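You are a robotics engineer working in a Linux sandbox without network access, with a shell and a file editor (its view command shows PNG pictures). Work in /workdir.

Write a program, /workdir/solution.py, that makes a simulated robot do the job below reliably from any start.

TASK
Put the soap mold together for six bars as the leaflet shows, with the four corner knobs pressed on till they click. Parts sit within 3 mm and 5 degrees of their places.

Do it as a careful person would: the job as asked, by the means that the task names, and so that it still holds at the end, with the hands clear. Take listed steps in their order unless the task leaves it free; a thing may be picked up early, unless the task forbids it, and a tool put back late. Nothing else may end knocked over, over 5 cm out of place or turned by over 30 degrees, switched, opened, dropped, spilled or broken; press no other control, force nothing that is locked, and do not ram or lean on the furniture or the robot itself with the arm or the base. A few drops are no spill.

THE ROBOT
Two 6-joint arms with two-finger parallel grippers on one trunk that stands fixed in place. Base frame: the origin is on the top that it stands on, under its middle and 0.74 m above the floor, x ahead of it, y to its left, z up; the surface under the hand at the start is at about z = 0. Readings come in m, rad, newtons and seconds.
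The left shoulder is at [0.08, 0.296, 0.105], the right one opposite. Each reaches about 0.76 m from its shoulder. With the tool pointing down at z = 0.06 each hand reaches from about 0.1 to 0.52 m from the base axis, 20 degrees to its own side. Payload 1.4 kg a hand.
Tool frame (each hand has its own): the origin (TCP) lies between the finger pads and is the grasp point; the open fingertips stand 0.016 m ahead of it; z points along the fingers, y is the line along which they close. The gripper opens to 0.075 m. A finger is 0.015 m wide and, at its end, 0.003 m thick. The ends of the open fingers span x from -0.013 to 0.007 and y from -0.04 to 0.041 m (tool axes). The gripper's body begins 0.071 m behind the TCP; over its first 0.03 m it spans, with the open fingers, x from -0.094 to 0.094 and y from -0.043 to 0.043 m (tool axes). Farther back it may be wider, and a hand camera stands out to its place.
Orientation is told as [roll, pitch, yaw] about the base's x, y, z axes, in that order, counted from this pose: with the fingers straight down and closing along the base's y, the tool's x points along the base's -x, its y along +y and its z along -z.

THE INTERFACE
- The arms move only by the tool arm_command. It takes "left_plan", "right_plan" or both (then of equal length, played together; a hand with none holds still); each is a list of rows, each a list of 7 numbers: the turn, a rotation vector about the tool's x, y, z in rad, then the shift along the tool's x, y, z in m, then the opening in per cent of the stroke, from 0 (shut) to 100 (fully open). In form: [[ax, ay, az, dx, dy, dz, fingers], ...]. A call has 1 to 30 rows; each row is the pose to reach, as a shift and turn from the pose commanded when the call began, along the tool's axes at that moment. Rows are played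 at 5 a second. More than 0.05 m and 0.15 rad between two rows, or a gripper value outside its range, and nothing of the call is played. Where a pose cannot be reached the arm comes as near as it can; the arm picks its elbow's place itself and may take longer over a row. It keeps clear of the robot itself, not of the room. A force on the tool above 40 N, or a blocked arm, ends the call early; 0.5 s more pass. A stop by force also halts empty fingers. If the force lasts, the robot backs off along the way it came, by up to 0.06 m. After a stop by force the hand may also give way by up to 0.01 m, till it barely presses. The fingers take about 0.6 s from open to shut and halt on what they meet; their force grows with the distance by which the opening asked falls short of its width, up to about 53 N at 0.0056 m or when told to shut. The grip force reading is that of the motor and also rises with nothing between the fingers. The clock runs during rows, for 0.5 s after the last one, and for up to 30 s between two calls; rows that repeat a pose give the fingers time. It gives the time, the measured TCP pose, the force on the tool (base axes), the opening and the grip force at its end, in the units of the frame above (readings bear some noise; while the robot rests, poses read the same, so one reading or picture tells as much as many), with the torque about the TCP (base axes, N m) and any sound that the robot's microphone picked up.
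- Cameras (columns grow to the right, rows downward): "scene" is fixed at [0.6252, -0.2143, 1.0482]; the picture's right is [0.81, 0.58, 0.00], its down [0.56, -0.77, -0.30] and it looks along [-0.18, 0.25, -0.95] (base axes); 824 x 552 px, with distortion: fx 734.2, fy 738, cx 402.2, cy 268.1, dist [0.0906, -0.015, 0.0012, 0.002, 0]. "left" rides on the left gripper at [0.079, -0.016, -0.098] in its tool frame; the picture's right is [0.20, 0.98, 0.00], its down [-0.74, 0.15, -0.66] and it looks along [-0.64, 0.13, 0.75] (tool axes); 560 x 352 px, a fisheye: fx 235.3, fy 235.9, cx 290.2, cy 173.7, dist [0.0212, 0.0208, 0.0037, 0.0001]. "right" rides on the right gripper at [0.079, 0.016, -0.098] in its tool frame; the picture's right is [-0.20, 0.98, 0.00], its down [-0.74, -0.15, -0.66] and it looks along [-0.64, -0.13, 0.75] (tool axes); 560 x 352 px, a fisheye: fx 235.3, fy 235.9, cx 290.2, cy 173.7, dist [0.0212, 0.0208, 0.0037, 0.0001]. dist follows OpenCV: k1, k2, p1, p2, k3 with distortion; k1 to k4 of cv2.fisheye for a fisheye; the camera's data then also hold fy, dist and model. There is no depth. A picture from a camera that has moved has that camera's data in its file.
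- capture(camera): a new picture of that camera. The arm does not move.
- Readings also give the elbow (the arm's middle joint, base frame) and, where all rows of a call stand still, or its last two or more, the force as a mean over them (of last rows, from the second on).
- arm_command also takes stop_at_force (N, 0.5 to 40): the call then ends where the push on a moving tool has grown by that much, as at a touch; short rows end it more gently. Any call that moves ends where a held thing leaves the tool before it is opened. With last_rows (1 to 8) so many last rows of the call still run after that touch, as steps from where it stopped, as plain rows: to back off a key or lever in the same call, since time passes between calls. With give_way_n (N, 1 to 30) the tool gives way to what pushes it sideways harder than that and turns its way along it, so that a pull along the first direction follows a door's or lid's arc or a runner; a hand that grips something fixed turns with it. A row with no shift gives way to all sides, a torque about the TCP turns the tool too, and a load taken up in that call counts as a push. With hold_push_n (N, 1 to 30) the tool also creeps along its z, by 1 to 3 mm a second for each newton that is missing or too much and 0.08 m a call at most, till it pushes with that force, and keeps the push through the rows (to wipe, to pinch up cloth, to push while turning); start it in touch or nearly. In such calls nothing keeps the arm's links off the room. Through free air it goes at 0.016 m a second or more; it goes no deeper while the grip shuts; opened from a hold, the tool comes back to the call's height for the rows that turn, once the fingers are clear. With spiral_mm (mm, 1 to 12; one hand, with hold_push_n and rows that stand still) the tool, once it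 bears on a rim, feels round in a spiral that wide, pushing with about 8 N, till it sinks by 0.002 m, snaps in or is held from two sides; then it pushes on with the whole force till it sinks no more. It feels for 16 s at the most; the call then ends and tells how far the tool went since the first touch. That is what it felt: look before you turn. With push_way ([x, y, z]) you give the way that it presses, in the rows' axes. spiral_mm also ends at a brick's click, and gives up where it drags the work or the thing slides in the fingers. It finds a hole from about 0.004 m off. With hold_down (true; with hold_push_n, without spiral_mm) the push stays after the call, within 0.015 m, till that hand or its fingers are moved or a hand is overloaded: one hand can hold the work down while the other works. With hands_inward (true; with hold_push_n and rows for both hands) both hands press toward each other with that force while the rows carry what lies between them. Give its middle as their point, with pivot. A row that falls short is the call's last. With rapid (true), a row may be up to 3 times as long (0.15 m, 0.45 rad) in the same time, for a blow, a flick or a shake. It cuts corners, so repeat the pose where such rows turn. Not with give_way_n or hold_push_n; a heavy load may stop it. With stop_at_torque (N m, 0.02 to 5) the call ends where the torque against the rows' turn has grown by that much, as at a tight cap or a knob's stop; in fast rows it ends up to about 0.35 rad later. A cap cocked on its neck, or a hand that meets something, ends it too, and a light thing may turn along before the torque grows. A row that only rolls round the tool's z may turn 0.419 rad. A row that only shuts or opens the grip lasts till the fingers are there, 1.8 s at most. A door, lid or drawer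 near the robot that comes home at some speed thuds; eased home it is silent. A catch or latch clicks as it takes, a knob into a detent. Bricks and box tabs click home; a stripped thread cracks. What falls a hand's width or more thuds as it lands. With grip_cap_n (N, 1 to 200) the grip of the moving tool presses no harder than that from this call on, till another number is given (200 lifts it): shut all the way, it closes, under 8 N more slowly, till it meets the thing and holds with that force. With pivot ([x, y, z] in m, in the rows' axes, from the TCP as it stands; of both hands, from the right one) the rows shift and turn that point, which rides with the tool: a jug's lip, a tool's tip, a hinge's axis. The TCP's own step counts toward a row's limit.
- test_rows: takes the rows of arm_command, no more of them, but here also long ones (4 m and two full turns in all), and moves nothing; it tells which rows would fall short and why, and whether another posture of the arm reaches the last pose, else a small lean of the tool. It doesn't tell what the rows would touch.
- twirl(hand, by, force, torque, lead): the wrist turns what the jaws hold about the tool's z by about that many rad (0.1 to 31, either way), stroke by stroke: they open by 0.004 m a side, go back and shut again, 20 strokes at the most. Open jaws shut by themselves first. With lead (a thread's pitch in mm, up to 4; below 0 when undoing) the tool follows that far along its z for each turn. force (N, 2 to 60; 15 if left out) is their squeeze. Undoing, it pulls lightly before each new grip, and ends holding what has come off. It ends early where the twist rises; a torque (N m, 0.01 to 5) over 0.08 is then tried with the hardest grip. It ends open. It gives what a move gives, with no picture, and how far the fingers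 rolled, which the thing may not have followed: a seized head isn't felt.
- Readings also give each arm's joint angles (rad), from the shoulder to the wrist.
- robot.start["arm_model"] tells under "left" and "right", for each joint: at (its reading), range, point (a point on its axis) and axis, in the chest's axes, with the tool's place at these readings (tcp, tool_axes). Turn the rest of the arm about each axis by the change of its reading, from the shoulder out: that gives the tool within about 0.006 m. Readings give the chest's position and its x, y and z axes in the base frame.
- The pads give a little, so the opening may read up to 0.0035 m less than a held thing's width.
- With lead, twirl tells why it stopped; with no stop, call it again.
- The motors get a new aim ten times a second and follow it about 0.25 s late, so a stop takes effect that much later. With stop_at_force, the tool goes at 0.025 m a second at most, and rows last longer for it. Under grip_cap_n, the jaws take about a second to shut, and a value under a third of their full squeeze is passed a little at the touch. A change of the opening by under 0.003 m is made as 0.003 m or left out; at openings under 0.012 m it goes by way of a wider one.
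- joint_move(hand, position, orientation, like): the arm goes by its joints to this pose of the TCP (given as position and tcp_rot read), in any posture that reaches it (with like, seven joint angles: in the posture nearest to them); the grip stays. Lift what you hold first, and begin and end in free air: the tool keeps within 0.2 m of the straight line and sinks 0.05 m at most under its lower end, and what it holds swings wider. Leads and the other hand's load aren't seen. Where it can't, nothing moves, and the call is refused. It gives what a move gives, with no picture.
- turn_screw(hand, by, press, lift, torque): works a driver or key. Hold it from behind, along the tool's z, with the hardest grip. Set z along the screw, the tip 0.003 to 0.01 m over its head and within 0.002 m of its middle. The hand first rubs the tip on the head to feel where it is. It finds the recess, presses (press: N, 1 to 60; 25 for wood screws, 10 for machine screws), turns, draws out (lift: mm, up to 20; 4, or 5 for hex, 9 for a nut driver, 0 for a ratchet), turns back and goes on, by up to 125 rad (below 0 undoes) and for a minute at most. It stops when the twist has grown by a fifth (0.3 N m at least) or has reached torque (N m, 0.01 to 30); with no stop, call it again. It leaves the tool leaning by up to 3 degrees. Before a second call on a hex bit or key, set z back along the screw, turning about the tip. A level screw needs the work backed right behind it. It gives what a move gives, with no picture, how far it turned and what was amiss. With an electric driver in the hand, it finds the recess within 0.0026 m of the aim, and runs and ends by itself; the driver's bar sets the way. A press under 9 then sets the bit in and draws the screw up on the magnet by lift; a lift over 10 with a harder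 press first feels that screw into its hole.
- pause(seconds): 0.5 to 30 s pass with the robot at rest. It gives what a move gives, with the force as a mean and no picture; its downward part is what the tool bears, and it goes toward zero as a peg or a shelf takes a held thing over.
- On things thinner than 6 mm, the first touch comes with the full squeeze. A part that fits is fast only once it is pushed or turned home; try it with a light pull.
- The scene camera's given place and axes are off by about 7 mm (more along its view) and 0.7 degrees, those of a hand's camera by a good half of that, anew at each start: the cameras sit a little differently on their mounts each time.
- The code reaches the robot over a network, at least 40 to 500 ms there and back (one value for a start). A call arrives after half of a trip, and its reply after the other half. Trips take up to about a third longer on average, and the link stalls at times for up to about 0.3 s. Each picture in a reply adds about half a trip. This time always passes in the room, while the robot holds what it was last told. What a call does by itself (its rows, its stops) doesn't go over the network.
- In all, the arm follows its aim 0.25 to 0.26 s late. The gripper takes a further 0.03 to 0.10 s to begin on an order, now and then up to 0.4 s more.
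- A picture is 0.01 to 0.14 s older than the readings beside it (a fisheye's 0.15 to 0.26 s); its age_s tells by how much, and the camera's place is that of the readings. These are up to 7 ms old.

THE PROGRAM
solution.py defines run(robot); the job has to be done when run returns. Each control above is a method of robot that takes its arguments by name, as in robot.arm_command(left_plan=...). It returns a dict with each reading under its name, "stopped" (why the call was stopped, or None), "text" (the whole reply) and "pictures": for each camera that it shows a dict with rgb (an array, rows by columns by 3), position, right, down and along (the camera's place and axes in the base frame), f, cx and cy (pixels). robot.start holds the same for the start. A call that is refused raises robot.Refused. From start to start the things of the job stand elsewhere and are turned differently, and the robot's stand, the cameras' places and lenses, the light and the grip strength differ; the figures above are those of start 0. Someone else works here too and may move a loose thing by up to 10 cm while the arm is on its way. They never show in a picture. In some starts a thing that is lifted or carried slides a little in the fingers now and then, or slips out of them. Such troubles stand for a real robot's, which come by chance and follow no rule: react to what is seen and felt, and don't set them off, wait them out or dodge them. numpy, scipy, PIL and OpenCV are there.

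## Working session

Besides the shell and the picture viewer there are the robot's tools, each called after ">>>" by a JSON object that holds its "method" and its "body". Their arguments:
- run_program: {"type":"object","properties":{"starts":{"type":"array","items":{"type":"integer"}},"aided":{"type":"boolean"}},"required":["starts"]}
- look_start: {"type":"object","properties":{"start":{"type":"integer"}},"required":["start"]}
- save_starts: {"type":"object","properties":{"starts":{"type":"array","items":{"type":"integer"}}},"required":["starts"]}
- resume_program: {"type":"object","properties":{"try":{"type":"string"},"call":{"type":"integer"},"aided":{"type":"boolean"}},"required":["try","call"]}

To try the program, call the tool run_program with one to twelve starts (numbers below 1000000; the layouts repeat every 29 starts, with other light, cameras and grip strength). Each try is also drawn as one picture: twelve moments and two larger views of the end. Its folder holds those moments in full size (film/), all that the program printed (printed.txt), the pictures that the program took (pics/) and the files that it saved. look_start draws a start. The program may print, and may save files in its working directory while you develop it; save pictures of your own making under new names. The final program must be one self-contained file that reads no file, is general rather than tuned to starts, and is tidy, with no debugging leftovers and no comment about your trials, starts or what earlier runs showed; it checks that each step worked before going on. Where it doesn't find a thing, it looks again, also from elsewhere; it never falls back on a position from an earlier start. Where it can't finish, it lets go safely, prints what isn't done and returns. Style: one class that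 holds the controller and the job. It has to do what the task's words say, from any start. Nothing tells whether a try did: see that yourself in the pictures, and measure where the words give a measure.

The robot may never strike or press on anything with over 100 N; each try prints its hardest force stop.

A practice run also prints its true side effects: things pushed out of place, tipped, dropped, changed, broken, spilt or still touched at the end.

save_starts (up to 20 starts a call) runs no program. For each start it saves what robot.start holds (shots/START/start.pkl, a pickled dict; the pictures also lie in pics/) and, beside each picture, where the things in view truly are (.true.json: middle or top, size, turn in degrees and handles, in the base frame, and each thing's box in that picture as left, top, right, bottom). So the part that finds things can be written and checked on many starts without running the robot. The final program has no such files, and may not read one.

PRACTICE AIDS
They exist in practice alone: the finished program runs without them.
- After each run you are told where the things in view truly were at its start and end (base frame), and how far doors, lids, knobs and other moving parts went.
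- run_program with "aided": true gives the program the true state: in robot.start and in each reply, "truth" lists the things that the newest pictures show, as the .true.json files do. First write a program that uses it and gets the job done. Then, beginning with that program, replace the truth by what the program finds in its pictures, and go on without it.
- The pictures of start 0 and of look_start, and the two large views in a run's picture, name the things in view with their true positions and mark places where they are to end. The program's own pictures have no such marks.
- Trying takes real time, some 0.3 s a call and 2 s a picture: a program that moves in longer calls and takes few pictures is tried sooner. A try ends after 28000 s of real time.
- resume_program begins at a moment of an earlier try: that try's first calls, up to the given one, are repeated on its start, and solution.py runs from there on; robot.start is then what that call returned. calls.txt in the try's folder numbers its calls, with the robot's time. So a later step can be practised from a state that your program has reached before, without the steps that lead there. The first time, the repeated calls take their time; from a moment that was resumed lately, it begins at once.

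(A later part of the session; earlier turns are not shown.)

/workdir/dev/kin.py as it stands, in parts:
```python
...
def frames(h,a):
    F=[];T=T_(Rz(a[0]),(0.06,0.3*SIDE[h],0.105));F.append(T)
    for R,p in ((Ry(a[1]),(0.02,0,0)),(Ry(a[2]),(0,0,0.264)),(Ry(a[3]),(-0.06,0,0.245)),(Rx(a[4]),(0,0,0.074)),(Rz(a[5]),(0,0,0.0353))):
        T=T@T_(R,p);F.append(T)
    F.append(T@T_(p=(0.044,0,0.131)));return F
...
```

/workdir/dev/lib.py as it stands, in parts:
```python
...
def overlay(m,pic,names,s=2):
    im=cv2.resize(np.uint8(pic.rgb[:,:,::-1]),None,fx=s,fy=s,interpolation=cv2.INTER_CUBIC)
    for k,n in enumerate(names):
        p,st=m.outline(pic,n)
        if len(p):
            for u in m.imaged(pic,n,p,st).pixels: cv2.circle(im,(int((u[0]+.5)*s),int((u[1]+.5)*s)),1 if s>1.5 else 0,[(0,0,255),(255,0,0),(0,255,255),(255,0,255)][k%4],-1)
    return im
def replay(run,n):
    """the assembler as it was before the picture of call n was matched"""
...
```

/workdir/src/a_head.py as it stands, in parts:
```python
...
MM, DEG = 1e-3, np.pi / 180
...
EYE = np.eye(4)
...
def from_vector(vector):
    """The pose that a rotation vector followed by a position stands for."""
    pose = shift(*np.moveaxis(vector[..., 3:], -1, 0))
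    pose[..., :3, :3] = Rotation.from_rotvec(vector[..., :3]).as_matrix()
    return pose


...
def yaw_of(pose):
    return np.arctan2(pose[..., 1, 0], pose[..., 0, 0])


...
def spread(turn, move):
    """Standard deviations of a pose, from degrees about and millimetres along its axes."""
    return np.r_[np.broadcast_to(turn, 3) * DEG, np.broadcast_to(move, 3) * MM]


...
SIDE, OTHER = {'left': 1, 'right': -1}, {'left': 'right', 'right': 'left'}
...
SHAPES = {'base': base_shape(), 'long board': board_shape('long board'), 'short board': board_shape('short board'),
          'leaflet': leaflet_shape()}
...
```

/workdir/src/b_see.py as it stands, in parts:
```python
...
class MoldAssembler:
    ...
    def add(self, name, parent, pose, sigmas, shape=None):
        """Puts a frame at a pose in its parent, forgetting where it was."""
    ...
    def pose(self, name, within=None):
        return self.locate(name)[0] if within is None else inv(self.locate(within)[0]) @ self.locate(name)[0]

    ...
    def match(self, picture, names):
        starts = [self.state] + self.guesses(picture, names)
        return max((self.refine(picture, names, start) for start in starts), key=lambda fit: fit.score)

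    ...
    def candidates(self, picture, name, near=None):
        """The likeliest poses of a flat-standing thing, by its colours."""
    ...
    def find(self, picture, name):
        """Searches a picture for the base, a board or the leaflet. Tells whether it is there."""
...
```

```bash
cd /workdir && sed -n 1,400p src/d_job.py
```

```text
    # ------------------------------------------------------------ planning

    def waiting(self, kind):
        """The parts of a kind that are not in the mold yet."""
        return [name for name in self.things() if name.startswith(kind) and self.frames[name].parent != 'base']

    def free_seats(self, kind):
        taken = [self.frames[name].rest[:3, 3] for name in self.on('base') if name.startswith(kind)]
        return [seat for seat in SEATS[kind] if all(norm(seat[:3, 3] - place) > 0.01 for place in taken)]

    def ranked(self, options):
        """Options, which begin with their merit, from the best on. After setbacks chance has a growing say."""
        whims = 0.03 * self.setbacks * self.random.random(len(options))
        return [options[index] for index in np.argsort(-whims - [option[0] for option in options])]

    def hover_ease(self, hand, tools, height=HOVER):
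        return np.minimum(self.ease(hand, tools), self.ease(hand, shift(z=height) @ tools))

    def plate_ease(self, hand, kind, poses):
        """How easily a hand holds a plate at, and hovering over, some poses: by pose, end and tilt."""
        return self.hover_ease(hand, poses[..., None, None, :, :] @ plate_grips(kind)) - 0.1 * abs(TILTS - 35 * DEG)

    def facing(self):
        """The long board's frame turned so that its x points to the nearer shoulder, and that side's hand."""
        board = self.pose('long board')
        hand = min(SIDE, key=lambda hand: norm(root_of(hand) - board[:3, 3]))
        return max(board @ HALF_TURNS, key=lambda pose: pose[:3, X] @ (root_of(hand) - pose[:3, 3])), hand

    def pull_needed(self):
        """The least shift and turn of the long board after which a hand takes its plates easily, and that hand."""
        def fetching(moves, steepest):
            eases = np.array([self.plate_ease(hand, part[:-2], moves @ self.pose(part)) for part in parts])
            return eases[..., TILTS < steepest].max((-1, -2)).min(0)

        (board, hand), parts = self.facing(), self.on('long board')
        if not parts or fetching(EYE, 51 * DEG) > (COMFORT if self.board_home is None else 0.06):
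            return EYE, hand
        length, heading, turn = (mesh(range(30, 220, 15), range(-24, 25, 8), range(-15, 16, 3)) * [MM, DEG, DEG]).T
        moves = board @ planar(length * np.cos(heading), length * np.sin(heading), turn) @ inv(board)
        room = self.room_at(carry(moves @ board, rim_of('long board')), ['long board', *parts, *self.family('base')])
        merit = np.minimum(fetching(moves, 46 * DEG), 0.25) + 8 * np.minimum(room.min(1), 0.018)
        return moves[(merit - 0.5 * length - 0.25 * abs(heading - turn / 4) - 0.04 * abs(turn)).argmax()], hand

    def workability(self, bases, pull):
        """How easily the hardest of the remaining steps is done, for some poses of the base."""
        eases = []
        for kind in PLATES:
            parts = [(pull if self.frames[name].parent == 'long board' else EYE) @ self.pose(name)
                     for name in self.waiting(kind) if self.frames[name].parent in STANDS]
            fetch = {hand: self.plate_ease(hand, kind, np.array(parts)).max(1).min(0) if parts else 1 for hand in SIDE}
            eases += [np.max([np.minimum(self.plate_ease(hand, kind, bases @ seat), fetch[hand]) for hand in SIDE],
                             (0, 2, 3)) for seat in self.free_seats(kind)]
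        for seat in self.free_seats('knob'):
            tops = (bases @ seat)[:, :3, 3] + [0, 0, 0.03]
            tools = {hand: pinching(tops, heading_to(hand, tops), 25 * DEG) for hand in SIDE}
            eases.append(np.max([self.ease(hand, tools[hand]) for hand in SIDE], 0))
        return np.min(eases, 0)

    def base_room(self, bases):
        """How far the base is from other things and from the table's sides."""
        rim = carry(bases, rim_of('base'))
        return np.minimum(self.room_at(rim, ['base'] + self.on('base')), 0.355 - abs(rim[..., Y])).min(-1)

    def fetch_room(self, bases, pull):
        """How far the base is from where the long board is to go, and from the hand that takes its plates there."""
        rim = carry(inv(pull @ self.facing()[0]) @ bases, rim_of('base'))
        return distance_to(FETCH_ZONE, rim).min(-1) + (not self.on('long board'))

    def base_is_handy(self, pull):
        """Whether the base can stay where it is. The demands fall with each tow, and once the work has begun."""
        base = self.pose('base')[None]
        demand = 0.06 if self.on('base') else max(COMFORT - 0.03 * (self.tows + 1), 0.06)
        room = -0.01 if pull is EYE else 0.005
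        return self.workability(base, pull)[0] > demand and self.fetch_room(base, pull)[0] > room

    def handles(self):
        """Where the base can be towed by: a point on it, the tool's headings there and the width to grip."""
        walls = [self.frames[name].rest for name in self.on('base') if 'wall' in name]
        if walls:
            return [(wall[:3, 3] + [0, 0, 0.042], yaw_of(wall @ HALF_TURNS), 6 * MM) for wall in walls]
        return [((post - 2 * MM * np.sign(post)) * [1, 1, 0] + [0, 0, 0.057], HEADINGS[::6], 24 * MM) for post in POSTS]

    def plan_tow(self, pull):
        """The tow, if any, that brings the base nearest to a good place: hand, grip, width, way and likely end."""
        base = self.pose('base')
        places = mesh(np.arange(0.24, 0.6, 0.02), np.arange(-0.26, 0.3, 0.02), np.arange(0, 180, 10) * DEG)
        places = places[piecewise(lambda some: self.fetch_room(planar(*some.T), pull), places) > 0.025]
        places = places[piecewise(lambda some: self.base_room(planar(*some.T)), places) > 0.025]
        merit = piecewise(lambda some: self.workability(planar(*some.T), pull), places)
        places = places[merit >= min(merit.max() - 0.03, COMFORT + 0.03)]
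        moves = mesh(np.arange(-0.3, 0.31, 0.025), np.arange(-0.3, 0.31, 0.025), (-1, 0, 1))
        moves = moves[(norm(moves[:, :2], axis=1) > 0.02) & (norm(moves[:, :2], axis=1) < 0.31)]

        def miss(ends):
            off = np.hypot(norm(ends[:, None, :2, 3] - places[:, :2], axis=2),
                           0.25 * wrap(yaw_of(ends)[:, None] - places[:, 2], np.pi))
            return np.sort(off, 1)[:, :6].mean(1)

        def crowding(point, moves):
            return sum(np.maximum(0.015 - self.base_room(towed(base, point, moves + [0, 0, veer])), 0).max(1)
                       for veer in (-0.7, 0.2, 1.1))

        options = []
        for handle in self.handles():
            ways = towed(base, handle[0], moves)
            costs = piecewise(miss, ways[:, -1]) + 0.05 * norm(moves[:, :2], axis=1) + 0.01 * abs(moves[:, 2])
            some = np.argsort(costs)[:400]
            costs = costs[some] + 2 * piecewise(lambda few: crowding(handle[0], few), moves[some], 100)
            options += [(-cost, handle, way, twist) for cost, way, twist in zip(costs, ways[some], moves[some, 2])]
        for _, handle, way, twist in sorted(options, key=lambda option: -option[0]):
            about = shift(*handle[0])
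            leads = way @ about @ spin(Z, twist * np.minimum(np.arange(1, len(way) + 1) * 10, 22) * DEG) @ inv(about)
            hand, grip = self.tow_grip(handle, leads)
            if hand:
                return hand, grip, handle[2], leads, way[-1]

    def tow_grip(self, handle, way):
        """A free hand and a grip on a handle with which it can follow the base along a way."""
        base, (point, headings, width) = self.pose('base'), handle
        grips = shift(*point) @ pointing(*mesh(headings, np.arange(0, 51, 5) * DEG).T)
        poses = np.r_[(shift(z=0.05) @ base)[None], base[None], way[1::3], shift(z=0.03) @ way[-1:]]
        options = [(min(ease, 0.3) - 0.2 * grip[Z, X] ** 2, hand, grip) for hand in SIDE if not self.on(hand)
                   for ease, grip in zip(self.ease(hand, poses[:, None] @ grips).min(0), grips) if ease > 0.1]
        for _, hand, grip in self.ranked(options):
            joints = joints_for(hand, poses @ grip)
            if (self.clearance(hand, joints[:2], width + SPARE).min() > 0.006
                    and self.clearance(hand, joints, width, self.family('base')).min() > 0.015):
                return hand, grip
        return None, None

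    def plan_plate(self, kind):
        """The hand, the plate of a kind and the grip with which one gets into the mold most easily."""
        options, grips = [], plate_grips(kind)
        for hand, part, seat in product(SIDE, self.waiting(kind), self.free_seats(kind)):
            fetch = self.plate_ease(hand, kind, self.pose(part))
            place = self.plate_ease(hand, kind, self.pose('base') @ seat)
            for end, way, tilt in product(range(2), range(2), range(len(TILTS))):
                ease = min(fetch[end, tilt], place[way, tilt])
                if ease > 0:
                    options.append((min(ease, 0.3) - 0.15 * abs(TILTS[tilt] - 35 * DEG), hand, part, grips[end, tilt],
                                    self.pose('base') @ seat @ grips[way, tilt]))
        for _, hand, part, grip, last in self.ranked(options):
            tools = shift(z=[[0], [HOVER]]) @ np.array([self.pose(part) @ grip, last])
            if self.clearance(hand, joints_for(hand, tools), 0.02, [part]).min() > 2 * MM:
                return hand, part, grip
        raise RuntimeError(f'no hand reaches both a {kind} and its place')

    def choose_seat(self, hand, part):
        """Puts the frame 'seat' where the held part goes most easily into the mold. Tells whether there is a place."""
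        options, knob = [], part in KNOBS
        for seat, turn in product(self.free_seats(part[:-2]), spin(Z, HEADINGS) if knob else HALF_TURNS):
            tool = self.pose('base') @ seat @ turn @ inv(self.pose(part, hand))
            joints, ease = joints_for(hand, tool), self.hover_ease(hand, tool, 0.04 if knob else HOVER)
            room = self.clearance(hand, joints, max(self.gap(hand), 0.02), [part]) if ease > 0.01 else -1
            if room > 0:
                room = min(room, self.leeway(hand, self.bearing(hand, part, tool, 30), KNOB_GAP) / 3) if knob else room
                options.append((ease + 20 * min(room, 0.004) - 0.1 * knob * abs(joints[5]), seat @ turn))
        if options:
            self.add('seat', 'base', self.ranked(options)[0][1], spread(0, 0))
        return bool(options)

    def seating(self, hand, kind, grips):
        """For some grips on a plate, how easily a hand brings it to a free seat."""
        seats = np.concatenate([self.pose('base') @ seat @ HALF_TURNS for seat in self.free_seats(kind)])
        return self.hover_ease(hand, seats[:, None] @ grips).max(0)

    def plan_pick(self, part):
        """The hand and the grip with which a plate that lies about is best picked up."""
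        kind, options = part[:-2], []
        grips = loose_grips(kind)
        tools = self.pose(part) @ grips
        ways = np.array([backed(tools, 7 * MM), backed(tools, 0.055), shift(z=0.06) @ tools])
        for hand, edges in product(SIDE, (False, True)):
            ease = self.ease(hand, ways).min(0)
            some = np.flatnonzero((ease > 0.03) & (by_edges(grips) == edges) & (tools[:, Z, Z] < 0.2))
            joints = joints_for(hand, ways[:2, some])
            room = self.clearance(hand, joints, EDGE_GAP if edges else FACE_GAP, [part]).min(0, initial=1)
            ready = well_held(kind, grips[some]) & (self.seating(hand, kind, grips[some]) > 0.05)
            passed = self.seating(OTHER[hand], kind, plate_grips(kind).reshape(-1, 4, 4)).max() > 0.05
            merits = (np.minimum(ease[some], 0.2) + 20 * np.minimum(room, 0.005) + np.where(ready, 0.3, 0.15 * passed)
                      - 0.1 * edges * abs(grips[some, X, Z]))
            options += [(merits[k], hand, grips[some[k]], ready[k]) for k in np.flatnonzero(room > -MM)]
        if not options:
            raise RuntimeError(f'no hand gets at the {part}')
        options = self.ranked(options)[:25]
        return next(((hand, grip) for _, hand, grip, ready in options if ready or self.plan_handover(hand, part, grip)),
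                    options[0][1:3])

    def plan_handover(self, giver, part, held):
        """Where one hand, with a given grip, holds a plate out, and the usual grip for the other hand; or None."""
        taker, grips = OTHER[giver], plate_grips(part[:-2]).reshape(-1, 4, 4)
        poses = shift(*self.random.uniform((0.2, -0.15, 0.17), (0.45, 0.15, 0.33), (12000, 3)).T)
        poses[:, :3, :3] = Rotation.from_quat(self.random.standard_normal((len(poses), 4))).as_matrix()
        gives = poses @ held @ shift(z=[[0], [-0.05]])
        ease = self.ease(giver, gives).min(0)
        poses, gives, ease = poses[ease > 0.15], gives[:, ease > 0.15], ease[ease > 0.15]
        takes = poses[:, None] @ shift(z=[[[0]], [[0.055]]]) @ grips
        ease = np.minimum(self.ease(taker, takes).min(0), ease[:, None])
        merits = np.minimum(ease, 0.4) + 2 * self.seating(taker, part[:-2], grips).clip(0, 0.15)
        merits += 3 * norm(grips[:, :3, 3] - held[:3, 3], axis=1).clip(0, 0.07)
        for _, pose, grip in self.ranked([(merits[index], *index) for index in zip(*np.nonzero(ease > 0.15))])[:200]:
            giving, taking = joints_for(giver, gives[:, pose]), joints_for(taker, takes[:, pose, grip])
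            if (self.clearance(giver, giving, OPEN, [part], taking[0]).min() > 2 * MM
                    and min(self.clearance(taker, taking, gap, [part], giving[0]).min() for gap in (0, 0.034)) > 2 * MM
                    and self.room_at(carry(poses[pose], PLATES[part[:-2]].inside), [part]).min() > 0.06):
                return gives[0, pose], grips[grip]

    # ------------------------------------------------------------ making room to work

    def reach_for(self, hand, name, grip, gap, height):
        """Opens the fingers and brings them down to a grip on a thing, looking from above and from close by."""
        def over(distance):
            if host or name == 'base':
                return self.pose(name) @ shift(z=distance) @ grip
            return backed(self.pose(name) @ grip, distance)

        host, self.opening[hand] = self.frames[name].parent, 100 * gap / OPEN
        self.travel(hand, over(height), alone=host not in SIDE)
        self.look(hand, name, wide=True)
        self.steer(hand, over(0.55 * height))
        self.look(hand, name)
        self.steer(hand, over(0.006))
        for _ in range(3):
            miss = self.steer(hand, over(0))
            if miss < 1.5 * MM:
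                break
        log('     reach miss', ((self.pose(hand) - self.pose(name) @ grip)[:3, 3] / MM).round(1))
        if miss > (4 if name in KNOBS else 6) * MM:
            self.barred[hand] += [self.aim(hand, over(0))] * (hand in self.adrift)
            raise RuntimeError(f'the {hand} hand does not get at the {name}')

    def close_on(self, hand, name, width):
        self.widths[hand] = width
        self.set_gap(hand, 0)
        if not self.holds(hand):
            raise RuntimeError(f'the {hand} hand has not got hold of the {name}')

    def holds(self, hand):
        return max(self.widths[hand] - 3.5 * MM, 1.5 * MM) < self.gap(hand) < self.widths[hand] + 3 * MM

    def tow_base(self, hand, grip, width, way, end):
        """Tows the base along a way, towards a place where the remaining steps are within easy reach."""
        self.reach_for(hand, 'base', grip, width + SPARE, 0.05)
        self.close_on(hand, 'base', width)
        tools = shift(z=0.004) @ way @ grip
        move = (tools[-1] - tools[0])[:3, 3]
        log('   tow plan', end[:2, 3], round(yaw_of(end) / DEG), 'from', self.pose('base')[:2, 3], round(yaw_of(self.pose('base')) / DEG))
        self.tows += 1
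        self.follow(hand, self.aim(hand, np.r_[tools, shift(*move / norm(move) * 0.028) @ tools[-1:]]), 0.012, 3)
        self.relax(hand)
        self.set_gap(hand, width + SPARE)
        self.add('base', None, end, spread(FLAT + (8,), (15, 15, 0.2)))
        self.rise(hand, 0.05)

    def pull_board(self, hand, pull):
        """Draws the long board within reach by the near end of one of its plates."""
        options = []
        for part, turn, tilt in product(self.on('long board'), HALF_TURNS, np.arange(30, 61, 3) * DEG):
            grip = turn @ shift(0.014 - self.frames[part].shape.half, 0, 0.042) @ pointing(0, tilt)
            tools = shift(z=[0, 0.035]) @ self.pose(part) @ grip
            ease = min(*self.ease(hand, tools) + [0, 0.03], 0.15)
            room = min(*self.clearance(hand, joints_for(hand, tools), 0.04, [part]), 0.006)
            options.append((ease + 20 * room - 0.2 * tilt, part, grip))
        _, part, grip = self.ranked(options)[0]
        self.board_home = self.pose('long board') if self.board_home is None else self.board_home
        self.take(hand, part, grip, 0.04, 0.035)
        try:
            self.drag(hand, part, pull @ self.pose('long board'))
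            self.glide(hand, self.pose('long board') @ self.in_clips(part) @ inv(self.pose(part, hand)))
            self.relax(hand)
            self.set_gap(hand, 0.03)
        finally:
            self.add(part, 'long board', self.in_clips(part), 2 * IN_CLIPS)
            self.add('long board', None, level(self.pose('long board')), spread(FLAT + (2,), (4, 4, 0.2)))
        self.rise(hand, 0.05)

    def in_clips(self, part):
        """The upright pose of a plate on its board, as far along its clips as it is now."""
        board, stand = clips_of(part)
        return stand @ shift((inv(stand) @ self.pose(part, board))[X, 3])

    def drag(self, hand, part, goal):
        """Leans the held plate till it jams in its clips and draws the board to a goal with it, a stretch a look."""
        lean, lead = LEAN, np.zeros(3)
        log('   pull', goal[:2, 3], round(yaw_of(goal) / DEG), 'from', self.pose('long board')[:2, 3], round(yaw_of(self.pose('long board')) / DEG))
        for stretch in range(10):
            board, stand, start = level(self.pose('long board')), self.in_clips(part), self.pose(part)[:3, 3]
            left = norm(((goal - board) @ stand)[:2, 3])
            if left < 0.008 or abs(stand[X, 3]) > 0.035:
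                return
            turn = np.clip(2 * wrap(yaw_of(goal) - yaw_of(board)), -8 * DEG, 8 * DEG)
            step = ((goal - board) @ stand)[:3, 3] * min(1, 0.035 / left)
            leant = shift(*lead) @ board @ stand @ spin(Z, turn) @ spin(X, lean * np.sign(stand[Y, 3]))
            tools = shift(*np.outer([1] if stretch else [0, 1], step).T) @ leant @ inv(self.pose(part, hand))
            self.follow(hand, self.aim(hand, tools) + windup(hand, self.joints[hand], start, [0, 0, -3.5]), 0.008, 2)
            moved = (self.pose(part)[:3, 3] - start) * [1, 1, 0]
            self.add('long board', None, level(self.pose(part)) @ inv(level(stand)), spread((0.7, 0.3, 2), (8, 3, 0.5)))
            self.look(hand, 'long board')
            lead = np.clip(lead + 0.6 * (step - moved), -0.025, 0.025)
            now = self.pose(part, 'long board')
            log('     drag', round(lean / DEG, 1), (moved / MM).round(0), (lead / MM).round(0), (to_vector(inv(stand) @ now) / spread(1, 1)).round(1), 'x', round(now[X, 3] / MM), (to_vector(self.pose('long board')) / spread(1, 1)).round(1), self.reading[hand + '_force'])
            if now[Z, 3] > BOARD_TOP + 5 * MM:
                lean -= 1.5 * DEG
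            elif abs(now[X, 3] - stand[X, 3]) > 6 * MM:
                lean += 2 * DEG

    def straying(self, board):
        """How far a pose of the long board is from its own place, a turn by 30 degrees counting like 5 cm."""
        home = board if self.board_home is None else self.board_home
        return np.hypot(norm((board - home)[:2, 3]), 0.1 * wrap(yaw_of(board) - yaw_of(home), np.pi))

    def plan_push(self):
        """The hand and the tool's way that push the long board back, and where it will end; or None if none helps."""
        board, options = self.pose('long board'), []
        if self.straying(board) < 0.035:
            return None
        move = (self.board_home - board)[:3, 3]
        front = max(HALF_TURNS, key=lambda turn: (board @ turn)[:3, X] @ move)
        for short in (0, 0.008, 0.016, 0.024):
            ways = [pushed(board @ front, norm(move) - short, turn) for turn in np.arange(-30, 31, 2) * DEG]
            way = min(ways, key=lambda way: self.straying(way[-1]))
            turn, gain = wrap(yaw_of(way[-1]) - yaw_of(way[0])), self.straying(board) - self.straying(way[-1])
            tips = way @ shift(-0.115, np.clip(-0.085 * turn, -0.022, 0.022), 4 * MM)
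            tips = np.r_[tips[:1] @ shift(-0.018), tips[1:] @ spin(Z, 0.15 * turn), tips[-1:] @ shift(0.004)]
            for hand, first, last in product(SIDE, PRESS_TILTS, TILTS[:6]):
                tilts = last + (first - last) * np.linspace(1, 0, len(tips)) ** 2
                tools = tips @ pointing(0, tilts) @ shift(-4 * MM, 0, -16 * MM)
                ease = min(self.ease(hand, tools).min(), self.ease(hand, shift(z=0.04) @ tools[0]), 0.15)
                if ease > 0.02 and gain > 0.01:
                    room = self.clearance(hand, joints_for(hand, shift(z=0.003) @ tools), OPEN, ['long board']).min()
                    merit = ease + 20 * min(room, 0.002) - 0.1 * (first + last) + 4 * gain
                    options += [(merit, hand, tools, way[-1] @ front)] * int(room > -2 * MM)
        return self.ranked(options)[0][1:] if options else None

    def push_board(self, hand, tools, end):
        """Pushes the long board along a way with the tips of the open fingers."""
        board = self.pose('long board')
        log('   push', hand, np.arccos(-tools[[0, -1], 2, 2]) / DEG, self.ease(hand, tools).min(), 'to', end[:2, 3], round(yaw_of(end) / DEG), 'home', self.board_home[:2, 3], round(yaw_of(self.board_home) / DEG))
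        self.opening[hand] = 100
        self.travel(hand, shift(z=0.04) @ tools[0])
        self.look(hand, 'long board')
        tools = self.pose('long board') @ inv(board) @ tools
        self.steer(hand, shift(z=0.01) @ tools[0])
        self.steer(hand, tools[0])
        self.follow(hand, self.aim(hand, tools[1:]) + self.trim[hand], 0.012)
        self.glide(hand, backed(self.pose(hand), 0.025))
        self.add('long board', None, end, spread(FLAT + (4,), (15, 10, 0.2)))
        self.rise(hand, 0.05)

    # ------------------------------------------------------------ taking and placing

    def take(self, hand, part, grip, gap, height=0.055):
        """Grips a part; from then on it rides with the hand, squared up between the pads."""
        self.reach_for(hand, part, grip, gap, height)
        error = to_vector(self.pose(part, hand) @ grip)
        self.close_on(hand, part, WIDTH if by_edges(grip) else self.frames[part].shape.thickness)
        square = spin(Z, wrap(np.arctan2(-grip[X, Y], grip[Y, Y]), np.pi)) if part in KNOBS else EYE
        self.add(part, hand, from_vector(error * [0, 1, 0, 1, 0, 1]) @ inv(grip) @ square, GRIPPED)

    def holding_at(self, hand, part, height, offset=EYE):
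        """The tool poses that hold a part that high over its seat, and off it by some more."""
        return self.pose('seat') @ shift(z=height) @ offset @ inv(self.pose(part, hand))

    def offset(self, part):
        """How a part is turned and shifted against its seat."""
        return to_vector(self.pose(part, 'seat'))

    def height(self, part):
        return self.offset(part)[5]

    def bearing(self, hand, part, tool, forces):
        """The joint commands with which a tool, at a true pose, presses the held part down with some forces."""
        joints, point = self.aim(hand, tool), (tool @ self.pose(part, hand))[:3, 3]
        return joints + np.multiply.outer(forces, windup(hand, joints, point, [0, 0, -1]))

    def line_up(self, hand, part, height):
        """Brings a held part down to a height over its seat in steps, each making up for what the last one missed."""
        for above in np.array([11, 7, 3.5, 0]) * MM:
            self.steer(hand, self.holding_at(hand, part, height + above))
            if above == 7 * MM:
                self.look(hand, 'base')
        log('   aligned', (self.offset(part) / spread(1, 1)).round(1))

    def sway(self, hand, part, size):
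        """Rubs a held part about over its seat under a light, straight push."""
        rows = np.arange(1, 31)[:, None]
        waves = np.sin(2 * np.pi * rows / [11, 9, 13, 15, 6.5, 4] + self.random.uniform(0, 6, 6))
        waves *= spread((0.3, 0.4, 0.4), (2, 2, 0.7)) * size * np.sqrt(abs(np.sin(np.pi * rows / len(rows))))
        joints = self.aim(hand, self.holding_at(hand, part, self.height(part), from_vector(waves)))
        self.follow(hand, joints + windup(hand, self.joints[hand], self.pose(part)[:3, 3], [0, 0, -2.5]))
        self.look(hand, 'base')

    def lower(self, hand, part, low):
        """Lets a held part down towards its seat, swaying it ever wider where it hangs. Tells whether it got low."""
        stuck = 0
        while stuck < 4 and self.height(part) > low + 0.7 * MM * stuck:
            height = self.height(part)
            if stuck:
                self.sway(hand, part, stuck + 0.3)
```

```bash
cd /workdir && sed -n 401,780p src/d_job.py; cat src/e_tail.py
```

```text
            else:
                self.glide(hand, self.holding_at(hand, part, max(height - 0.01, low - 0.004)), 0.003)
            log('   down', stuck, (self.offset(part) / spread(1, 1)).round(1))
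            stuck = 0 if height - self.height(part) > 2.5 * MM else stuck + 1
        return stuck < 4

    def let_go(self, hand, part, gap):
        """Leaves the held part in its seat in the mold and checks it."""
        self.set_gap(hand, gap)
        self.unchecked = hand, part, self.pose(hand, part), gap
        self.add(part, 'base', self.frames['seat'].rest, spread((1, 1, 0.5), (0.6, 0.6, 3)))
        self.rise(hand, 0.05)
        self.check()

    def check(self):
        """Looks whether the part that was put in last is home. A plate that stands high is taken out again."""
        hand, part, grip, gap = self.unchecked
        if norm(self.pose(hand, part)[:3, 3]) > 0.15:
            self.travel(hand, shift(z=0.05) @ self.pose(part) @ grip)
        self.look(hand, part)
        self.unchecked = None
        log('   end', part, (self.offset(part) / spread(1, 1)).round(1))
        off = self.offset(part)
        if part not in KNOBS and off[5] + abs(off[Y]) * self.frames[part].shape.half > 3.5 * MM:
            self.take(hand, part, grip, gap)
            self.rise(hand, HOVER, 0.005)

    def deliver(self, hand, part):
        """Puts the held part where it belongs or, if it is badly held for that, sees to it that it is taken anew."""
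        has_seat = self.choose_seat(hand, part)
        if self.setbacks > 3 and self.setbacks % 3 == 1:
            self.set_aside(hand, part)
        elif part in KNOBS:
            upright = has_seat and -0.05 < -self.holding_at(hand, part, 0)[Z, X] < 0.7
            self.put_on(hand, part) if upright else self.lay_down(hand, part)
        elif has_seat and self.insert(hand, part):
            self.let_go(hand, part, 0.02)
        else:
            self.hand_over(hand, part)

    def set_aside(self, hand, part):
        """Sets a held part down on a free spot of the table."""
        boxes, held = self.frames[part].shape.boxes, self.pose(part, hand)
        fingertips = mesh([-0.008, 0.008], [0], [0.017])
        corners = np.r_[carry(held, mesh(*zip(boxes[:, 0].min(0), boxes[:, 1].max(0)))), fingertips]
        downs = pointing(0, np.arange(-35, 60, 3) * DEG)
        heights = carry(downs, corners)[..., Z]
        down = (heights[:, :-2].mean(1) - heights.min(1)).argmin()
        spots = mesh(np.arange(0.2, 0.56, 0.03), np.arange(-0.24, 0.25, 0.03), HEADINGS)
        tools = planar(*spots.T, MM - heights[down].min()) @ downs[down]
        tools, gap = tools[self.hover_ease(hand, tools, 0.05) > 0.15], min(self.gap(hand) + 0.018, OPEN)
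        rooms = piecewise(lambda some: self.room_at(carry(some, corners), [part]).min(1), tools)
        for _, tool in self.ranked(list(zip(rooms, tools)))[:300]:
            if self.clearance(hand, joints_for(hand, shift(z=0.01) @ tool), gap) > 0.006:
                self.travel(hand, shift(z=0.05) @ tool)
                self.glide(hand, tool)
                self.set_gap(hand, gap)
                self.lose(part)
                return self.rise(hand, 0.07)
        raise RuntimeError(f'there is no place to set the {part} down')

    # ------------------------------------------------------------ the plates

    def fit_plate(self, hand, part, grip, gap):
        board = self.frames[part].parent
        self.take(hand, part, grip, gap)
        self.relax(hand)
        if board:
            self.doubt(board, spread(FLAT + (1,), (2, 2, 0)))
        self.rise(hand, 0.025, 0.005)
        self.rise(hand, HOVER - 0.02)
        self.check_grip(self.snap(hand), part)
        self.deliver(hand, part)

    def insert(self, hand, part):
        """Lowers the held plate into its seat. Tells whether it is in; if not, it is lifted out."""
        if not well_held(part[:-2], self.pose(hand, part)):
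            return False
        height, overs = 0.054, self.holding_at(hand, part, HOVER + np.array([0, 0.01, 0.02]))
        self.travel(hand, overs[np.count_nonzero(self.ease(hand, overs[1:]) > 0.06)])
        self.look(hand, 'base')
        for _ in range(3):
            if not well_held(part[:-2], self.pose(hand, part)):
                break
            self.line_up(hand, part, height)
            if self.lower(hand, part, 1.5 * MM) or self.height(part) < 8 * MM:
                self.relax(hand)
                return True
            height = self.height(part) + 8 * MM
        self.glide(hand, self.holding_at(hand, part, max(self.height(part), HOVER)), 0.005)
        return False

    def hand_over(self, giver, part):
        """Passes the held plate to the other hand, which takes it with a usual grip."""
        plan, taker = self.plan_handover(giver, part, self.pose(giver, part)), OTHER[giver]
        if not plan:
            return self.set_aside(giver, part)
        log('   handover', (plan[0] @ self.pose(part, giver))[:3].round(2).tolist(), joints_for(giver, plan[0]))
        self.travel(giver, plan[0])
        self.check_grip(self.snap(giver), part)
        self.take(taker, part, plan[1], 0.034)
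        self.set_gap(giver, min(self.gap(giver) + 0.022, OPEN))
        self.glide(giver, self.pose(giver) @ shift(z=-0.05))
        self.check_grip(self.snap(taker), part)
        self.park(giver)

    # ------------------------------------------------------------ the knobs

    def lead_way(self, hand, tools, gap):
        """The leeway of the commands that bring a tool down to some poses, as they have to lead it."""
        return self.leeway(hand, self.aim(hand, shift(z=-0.01) @ tools), gap)

    def knob_grips(self, hand, name, headings, tilts, lifts=(0,)):
        """Clear and easy tool poses that pinch a loose knob's rim: their merit, tilts against its axis and poses."""
        pose = self.pose(name)
        axis = pose[:3, Z] * np.sign(pose[Z, Z] + 1e-9)
        lean = np.arccos(min(axis[Z], 1))
        own = shift(*pose[:3, 3]) @ spin(Z, np.arctan2(axis[Y], axis[X])) @ spin(Y, lean)
        headings, tilts, lifts = mesh(headings, tilts, lifts).T
        tools = shift(z=lifts) @ own @ pinching(np.zeros(3), headings, tilts, (3 + 4 * np.sin(lean) ** 2) * MM)
        ways = np.array([backed(tools, distance) for distance in (0, 0.025, 0.05)])
        ease = self.ease(hand, ways).min(0)
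        some = np.flatnonzero((ease > 0.05) & (tools[:, Z, Z] < -0.65) & (abs(tools[:, Z, Y]) < 0.6))
        joints = joints_for(hand, ways[:, some])
        room, tight = (self.clearance(hand, joints, gap, [name]).min(0, initial=1) for gap in (KNOB_GAP, TIGHT_GAP))
        room, leeway = np.maximum(room, tight - MM), self.lead_way(hand, tools[some], TIGHT_GAP)
        merit = (np.minimum(ease[some], 0.3) + 25 * np.minimum(room - 0.004, 0) + 25 * np.minimum(leeway - 0.012, 0)
                 - 8 * lifts[some] - 0.15 * abs(tools[some, Z, Y]))
        return merit[tight > -MM], tilts[some[tight > -MM]], tools[some[tight > -MM]]

    def pressing(self, hand):
        """For each tilt, how well a hand presses a knob onto the free post where that is easiest."""
        places = np.array([(self.pose('base') @ seat)[:3, 3] for seat in self.free_seats('knob')])
        ease = self.hover_ease(hand, pinching(places, heading_to(hand, places), PRESS_TILTS[:, None]), 0.04)
        return np.minimum(ease.max(1), 0.25) - 0.3 * abs(PRESS_TILTS - 15 * DEG)

    def plan_knob(self, name):
        """The best way to take a knob that lies flat straight to a post: merit, hand and the tool's pose."""
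        options = []
        for hand in SIDE if self.pose(name)[Z, Z] > 0.98 else ():
            merits = self.pressing(hand)
            for ease, tilt, tool in zip(*self.knob_grips(hand, name, HEADINGS, PRESS_TILTS)):
                merit = min(ease, merits[abs(PRESS_TILTS - tilt).argmin()]) - 0.01 * abs(joints_for(hand, tool)[5])
                options += [(merit, hand, tool)] * int(merit > 0.03)
        return self.ranked(options)[0] if options else (0, None, None)

    def laying_spots(self, name):
        """Free places on the boards from where a knob is easy to bring to a post."""
        grid = mesh(np.arange(-0.08, 0.081, 0.02), np.arange(-0.09, 0.091, 0.03), [0.024])
        spots = np.concatenate([carry(self.pose(board), grid) for board in STANDS])
        spots = spots[self.room_at(spots + [0, 0, 0.026], [name]) > 0.0395]
        fetch = np.max([np.minimum(self.ease(hand, pinching(spots, heading_to(hand, spots), PRESS_TILTS[:, None])),
                                   self.pressing(hand)[:, None]).max(0) for hand in SIDE], 0)
        return spots[fetch > fetch.max() - 0.03]

    def layings(self, hand, held, spots):
        """Tool poses that set a knob, held in some pose, down on one of the spots as flat as may be, with merits."""
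        downs = pointing(*mesh(HEADINGS, KNOB_TILTS).T)
        knobs = downs @ held
        lean = np.arccos(np.clip(knobs[:, Z, Z], -1, 1))
        lift = BOARD_TOP + knob_height(lean) + MM - knobs[:, Z, 3]
        some = np.flatnonzero(lean < lean.min() + 25 * DEG)
        spot = spots[self.random.integers(len(spots), size=len(some))]
        tools = shift(spot[:, X], spot[:, Y], lift[some]) @ downs[some]
        ease = self.hover_ease(hand, tools, 0.04)
        merits = np.minimum(ease, 0.2) - 0.3 * np.maximum(lean[some] - 10 * DEG, 0)
        return list(zip(merits[ease > 0.03], tools[ease > 0.03]))

    def can_lay(self, hand, name, tool):
        return self.clearance(hand, joints_for(hand, shift(z=3 * MM) @ tool), KNOB_GAP, [name]) > 0

    def plan_relay(self, name):
        """The hand and the tool's pose with which a knob is best taken to be laid flat where it is easy to fetch."""
        spots, headings = self.laying_spots(name), np.r_[HEADINGS, HEADINGS + 7.5 * DEG]
        options = [(merit + min(ease - 0.2, 0), hand, tool, end) for hand in SIDE
                   for ease, _, tool in zip(*self.knob_grips(hand, name, headings, ANY_TILTS, (0, 3 * MM, 6 * MM)))
                   for merit, end in self.layings(hand, inv(tool) @ self.pose(name), spots)]
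        for _, hand, tool, end in self.ranked(options):
            if self.can_lay(hand, name, end):
                return hand, tool
        raise RuntimeError(f'no hand gets at the {name}')

    def inspect(self, name):
        """Looks at a spotted knob from close by, with the hand that is likely to take it. Tells whether it is one."""
        (_, hand, tool), place = self.plan_knob(name), self.pose(name)[:3, 3]
        views = self.views_of(place, 0.065, KNOB_GAP)
        self.tried.append(place[:2])
        for _, hand, tool in self.ranked(views + ([(0.3, hand, backed(tool, 0.05))] if hand else []))[:1]:
            picture = self.view(hand, tool, KNOB_GAP)
            if self.make_out(picture, name):
                self.tell_faces(picture, name)
                return True
        self.frames[name].shape = None
        return False

    def sightings(self):
        """The knobs that were spotted; then those that a new survey shows, then those that the hands' cameras show."""
        yield self.waiting('knob')
        self.survey()
        yield self.waiting('knob')
        for picture in self.lookouts():
            self.spot_knobs(picture)
            yield self.waiting('knob')

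    def next_knob(self):
        """The handiest loose knob, seen from close by."""
        for names in self.sightings():
            for name in sorted(names, key=lambda name: self.tries_at(self.pose(name)[:3, 3]) - self.plan_knob(name)[0]):
                if self.inspect(name):
                    return name
        raise RuntimeError('no loose knob can be found')

    def tell_faces(self, picture, name):
        """Turns a knob's frame over if the picture shows that its hole is on the other side. Tells whether it did."""
        eye = self.pose(picture.camera, name)[:3, 3]
        wrong = abs(eye[Z]) > 0.4 * norm(eye) and self.hole_shows(picture, name) != (eye[Z] < 0)
        if wrong:
            self.add(name, None, self.pose(name) @ spin(Y, np.pi), spread((3, 3, 0), 2))
        return wrong

    def fit_knob(self):
        """Takes the handiest knob: straight to a post if it can be, else to a better place."""
        name = self.next_knob()
        merit, hand, tool = self.plan_knob(name)
        log('   knob plan', name, round(merit, 2), hand, self.pose(name)[:3, 3], self.pose(name)[:3, 2])
        if hand:
            self.take_knob(hand, name, tool)
            return self.deliver(hand, name)
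        for _ in range(2):
            hand, tool = self.plan_relay(name)
            self.travel(hand, backed(tool, 0.05))
            if not self.tell_faces(self.look(hand, name, wide=True), name):
                self.take_knob(hand, name, tool)
                return self.lay_down(hand, name)
        raise RuntimeError(f'it is not clear which way round the {name} lies')

    def take_knob(self, hand, name, tool):
        wide, tight = (min(self.clearance(hand, joints_for(hand, tool), gap, [name]), self.lead_way(hand, tool, gap))
                       for gap in (KNOB_GAP, TIGHT_GAP))
        gap = TIGHT_GAP if min(tight, 0.007) > wide + MM else KNOB_GAP
        self.take(hand, name, inv(self.pose(name)) @ tool, gap, 0.05)
        self.tried.pop()
        tool = self.pose(hand)
        self.follow(hand, self.aim(hand, np.array([shift(z=0.008) @ tool, backed(tool, 0.045)])), 0.008)

    def lay_down(self, hand, name):
        """Sets the held knob down, as flat as may be, where it is easy to fetch."""
        spots = self.laying_spots(name)
        options = [option for _ in range(5) for option in self.layings(hand, self.pose(name, hand), spots)]
        end = next((tool for _, tool in self.ranked(options) if self.can_lay(hand, name, tool)), None)
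        if end is None:
            raise RuntimeError(f'there is no place to lay the {name} down')
        self.travel(hand, shift(z=0.04) @ end)
        self.steer(hand, shift(z=0.01) @ end)
        self.glide(hand, end)
        self.set_gap(hand, KNOB_GAP)
        self.add(name, None, self.pose(name), spread(5, 3))
        self.rise(hand, 0.04)

    def put_on(self, hand, name):
        """Sets the held knob on its pin and presses it home."""
        self.travel(hand, self.holding_at(hand, name, 0.035))
        self.look(hand, 'base')
        self.heard = ''
        for _ in range(3):
            self.line_up(hand, name, 0.0135)
            if self.lower(hand, name, 5 * MM) and self.press(hand, name):
                return self.let_go(hand, name, KNOB_GAP)
        self.rise(hand, 0.04)
        self.lay_down(hand, name)
        raise RuntimeError(f'the {name} does not go onto its pin')

    def clicked(self):
        return 'snap' in self.heard or 'click' in self.heard

    def press(self, hand, name):
        """Presses a held knob down its pin ever harder. Tells whether it has clicked."""
        tool, force = self.holding_at(hand, name, 0), 0
        while force < 36 and not self.clicked():
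            self.follow(hand, self.bearing(hand, name, tool, force + np.linspace(0, 4, 4)[1:]))
            force += 4
        log('   pressed', force, self.clicked(), (self.offset(name) / spread(1, 1)).round(1), self.reading[hand + '_force'])
        self.follow(hand, self.bearing(hand, name, tool, np.linspace(force, 0, 8)[1:]))
        return self.clicked()

    # ------------------------------------------------------------ the job

    def left_to_do(self):
        return [kind for kind in SEATS for _ in self.free_seats(kind)]

    def advance(self):
        """Does the step that the state of the job calls for. Tells whether there was one."""
        kinds, (pull, puller) = self.left_to_do(), self.pull_needed()
        loads = [(hand, part) for hand in SIDE for part in self.on(hand)]
        loose = [part for part in self.on(None) if kinds and part[:-2] == kinds[0] != 'knob']
        if self.unchecked:
            self.check()
        elif loose and not loads:
            hand, grip = self.plan_pick(loose[0])
            log('   pick', hand, grip[:3].round(3).tolist())
            self.fit_plate(hand, loose[0], grip, EDGE_GAP if by_edges(grip) else FACE_GAP)
        elif kinds and not self.base_is_handy(pull) and (tow := self.plan_tow(pull)):
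            self.tow_base(*tow)
        elif loads:
            self.deliver(*loads[0])
        elif pull is not EYE:
            self.pull_board(puller, pull)
        elif kinds and kinds[0] in PLATES:
            self.fit_plate(*self.plan_plate(kinds[0]), 0.034)
        elif push := self.plan_push():
            self.push_board(*push)
        elif kinds:
            self.fit_knob()
        else:
            return False
        return True

    def withdraw(self, hand):
        """After a mishap: keeps a part that is still held, lets go of anything else and lifts the hand."""
        for part in self.on(hand):
            if not self.holds(hand):
                self.lose(part)
        if not self.on(hand) and self.opening[hand] == 0:
            self.relax(hand)
            self.set_gap(hand, min(self.gap(hand) + 0.014, OPEN))
        for _ in range(3):
            if self.pose(hand)[Z, 3] > 0.13:
                return
            self.relax(hand)
            slants = mesh(*[(-0.6, -0.3, 0, 0.3, 0.6)] * 2, [1])
            ways = shift(*np.multiply.outer(slants.T, (0.015, 0.03, 0.05))) @ self.pose(hand)
            rooms = np.minimum(self.clearance(hand, joints_for(hand, ways)), 0.1 * self.ease(hand, ways)).clip(-1, 0.01)
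            merits = 10 * (rooms.sum(1) - 0.01 * norm(slants[:, :2], axis=1))
            for _, end in self.ranked(list(zip(merits, ways[:, -1]))):
                if self.permitted(hand, end):
                    self.glide(hand, end)
                    break

    def give_up(self, reason):
        """Empties and parks the hands, and tells what is not done."""
        undone = [f'a {kind} is not in place' for kind in self.left_to_do()]
        if self.board_home is not None and self.straying(self.pose('long board')) > 0.05:
            undone.append('the long board is not back in its place')
        for hand in SIDE:
            try:
                self.withdraw(hand)
                for part in self.on(hand):
                    self.set_aside(hand, part)
                self.park(hand)
            except Exception as error:
                undone.append(str(error))
        print(f"Gave up, as {reason or 'nothing brings the job on'}. Not done: {', '.join(undone)}.")

    def run(self):
        least, steps, mishap = np.inf, 0, None
        while self.setbacks < 8 and steps < 16:
            try:
                if 'right fingers' not in self.frames:
                    self.prepare()
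                for hand in SIDE if mishap else ():
                    self.withdraw(hand)
                mishap = None
                self.survey()
                if not self.advance():
                    return print('The mold is put together.')
            except Exception as error:
                mishap = error
                self.setbacks += 1
                log('!! mishap', error)
                self.mishap_hook()
            steps += 1
            if len(self.left_to_do()) < least:
                least, steps, self.setbacks = len(self.left_to_do()), 0, 0
                self.barred, self.tried = {hand: [] for hand in SIDE}, []
        self.give_up(mishap)


def run(robot):
    MoldAssembler(robot).run()
```

```bash
cd /workdir/dev && cat lib.py && cat sumry.sh && cat ed.py && ls ../runs/024_start126 | head -30
```

```text
import sys,os,glob,pickle,json,time,cv2,numpy as np
sys.path.insert(0,'/workdir/dev')
np.set_printoptions(precision=3,suppress=True,linewidth=170)
src=''.join(open(f).read() for f in sorted(glob.glob('/workdir/src/[a-e]_*.py')))
open('/tmp/sol.py','w').write(src)
exec(compile(src,'/tmp/sol.py','exec'))
from mont import mont
class Fake:
    Refused=KeyError
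    def __init__(s,n): s.start=pickle.load(open(f'/workdir/shots/{n}/start.pkl','rb'));s.true=json.load(open(f'/workdir/shots/{n}/pics/000_scene.true.json'))['things']
    def capture(s,camera): return {'pictures':s.start['pictures']}
def overlay(m,pic,names,s=2):
    im=cv2.resize(np.uint8(pic.rgb[:,:,::-1]),None,fx=s,fy=s,interpolation=cv2.INTER_CUBIC)
    for k,n in enumerate(names):
        p,st=m.outline(pic,n)
        if len(p):
            for u in m.imaged(pic,n,p,st).pixels: cv2.circle(im,(int((u[0]+.5)*s),int((u[1]+.5)*s)),1 if s>1.5 else 0,[(0,0,255),(255,0,0),(0,255,255),(255,0,255)][k%4],-1)
    return im
def replay(run,n):
    """the assembler as it was before the picture of call n was matched"""
    d=glob.glob(f'/workdir/runs/{run:03d}_*' if isinstance(run,int) else f'/workdir/runs/{run}')[0]
    m=MoldAssembler.__new__(MoldAssembler);m.__dict__.update(pickle.load(open(f'{d}/state_{n:03d}.pkl','rb')))
    for k,f in m.frames.items():
        s=f.shape; f.shape=None if s is None else {'P':PLATES,'S':SHAPES,'K':{0:KNOB}}[s[0]][s[1]]
    for h in SIDE:
        if h+' fingers' in m.frames: m.frames[h+' fingers'].shape=finger_shape(h)
    cam,lens,names=pickle.load(open(f'{d}/pic_{n:03d}.pkl','rb'))
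    return m,develop(cam,lens),names
def relcov(m,a,b,pt):
    (A,ta),(B,tb)=m.locate(a),m.locate(b);t=ta-tb;p=carry(A,np.array([pt]))[0]
    J=B[:3,:3].T@(t[3:]+np.cross(t[:3].T,p).T);return np.sqrt(np.diag(J@m.cov@J.T))
def log(*a): print(*a)
#!/bin/bash
# usage: sumry.sh RUN
for d in /workdir/runs/$1_*; do
  echo "== $(basename $d) $(tail -1 $d/printed.txt | cut -c1-150) | $(tail -1 $d/log.txt | cut -c1-60)"
  echo "   tows $(grep -c '^> tow_base' $d/log.txt) pulls $(grep -c '^> pull_board' $d/log.txt) pushes $(grep -c '^> push_board' $d/log.txt) lays $(grep -c '^> lay_down' $d/log.txt) sways $(grep -c 'down [1-4]' $d/log.txt) press $(grep pressed $d/log.txt | awk '{printf "%s%s ",$2,($3=="True"?"":"!")}') ends $(grep '^   end' $d/log.txt | sed 's/.* \(-\?[0-9.]*\) *\]/\1/' | tr '\n' ' ')"
  grep -n -E "!!|#[0-9]+ (arm|joint).*(stopped|reach|thud|left|slip)" $d/log.txt | cut -c1-190 | head -8
done
def sub(f, a, b):
    s=open(f).read(); assert s.count(a)==1,(f,a,s.count(a)); open(f,'w').write(s.replace(a,b))
def between(f, a, b, new):
    s=open(f).read(); i=s.index(a); j=s.index(b,i); open(f,'w').write(s[:i]+new+s[j:])
A,B,C,D=['/workdir/src/'+x for x in ('a_head.py','b_see.py','c_move.py','d_job.py')]
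calls.txt
film
film.png
log.txt
m328_scene.jpg
m329_right.jpg
o003.jpg
o006.jpg
o007.jpg
o010.jpg
o012.jpg
o023.jpg
o025.jpg
o027.jpg
o032.jpg
o034.jpg
o036.jpg
o038.jpg
o040.jpg
o046.jpg
o048.jpg
o050.jpg
o059.jpg
o061.jpg
o064.jpg
o071.jpg
o081.jpg
o084.jpg
o086.jpg
o088.jpg
```

```bash
cd /workdir/dev && export OMP_NUM_THREADS=1 OPENBLAS_NUM_THREADS=1 && cat > p5.py <<'EOF'
from lib import *
import lib
lib.log=log=lambda *a:None
run=sys.argv[1]
m,pic,names=replay(run,7)
for n,f in m.frames.items():
    if 'fingers' not in n: f.shape=None
for n in list(SHAPES): m.frames.pop(n,None)
m.setbacks=0;m.barred={h:[] for h in SIDE}
poses=m.candidates(pic,'leaflet')
loose=spread((1, 0.3, 4), (30, 25, 3))
m.add('leaflet',None,EYE,loose,SHAPES['leaflet'])
for p in poses:
    m.add('leaflet',None,p,loose)
    f=m.match(pic,['leaflet'])
    e=p@from_vector(f.state[m.frames['leaflet'].slot])
    print(p[:2,3],round(yaw_of(p)/DEG),round(f.score,1),round(f.quality['leaflet'],2),f.counts,e[:3,3],round(yaw_of(e)/DEG))
m.frames.pop('leaflet')
print(m.find(pic,'leaflet'),m.pose('leaflet'))
cv2.imwrite('/tmp/a.png',overlay(m,pic,['leaflet'],1.5))
EOF
python3 p5.py 024_start126
```

```text
[0.4   0.455] 5 40.2 0.99 {'leaflet': 148} [0.386 0.38  0.   ] -1
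[0.43  0.455] 5 39.3 0.99 {'leaflet': 148} [0.389 0.38  0.   ] -1
[0.37 0.45] 5 40.8 0.99 {'leaflet': 148} [0.382 0.379 0.   ] -1
[0.425 0.49 ] -10 30.8 0.96 {'leaflet': 148} [ 0.386  0.41  -0.   ] -2
[0.46 0.46] 5 37.0 0.99 {'leaflet': 148} [0.393 0.381 0.   ] -1
[0.395 0.495] -10 21.1 0.82 {'leaflet': 103} [ 0.387  0.513 -0.   ] -1
True [[ 1.     0.02  -0.002  0.382]
 [-0.02   1.    -0.01   0.379]
 [ 0.002  0.01   1.     0.   ]
 [ 0.     0.     0.     1.   ]]
```

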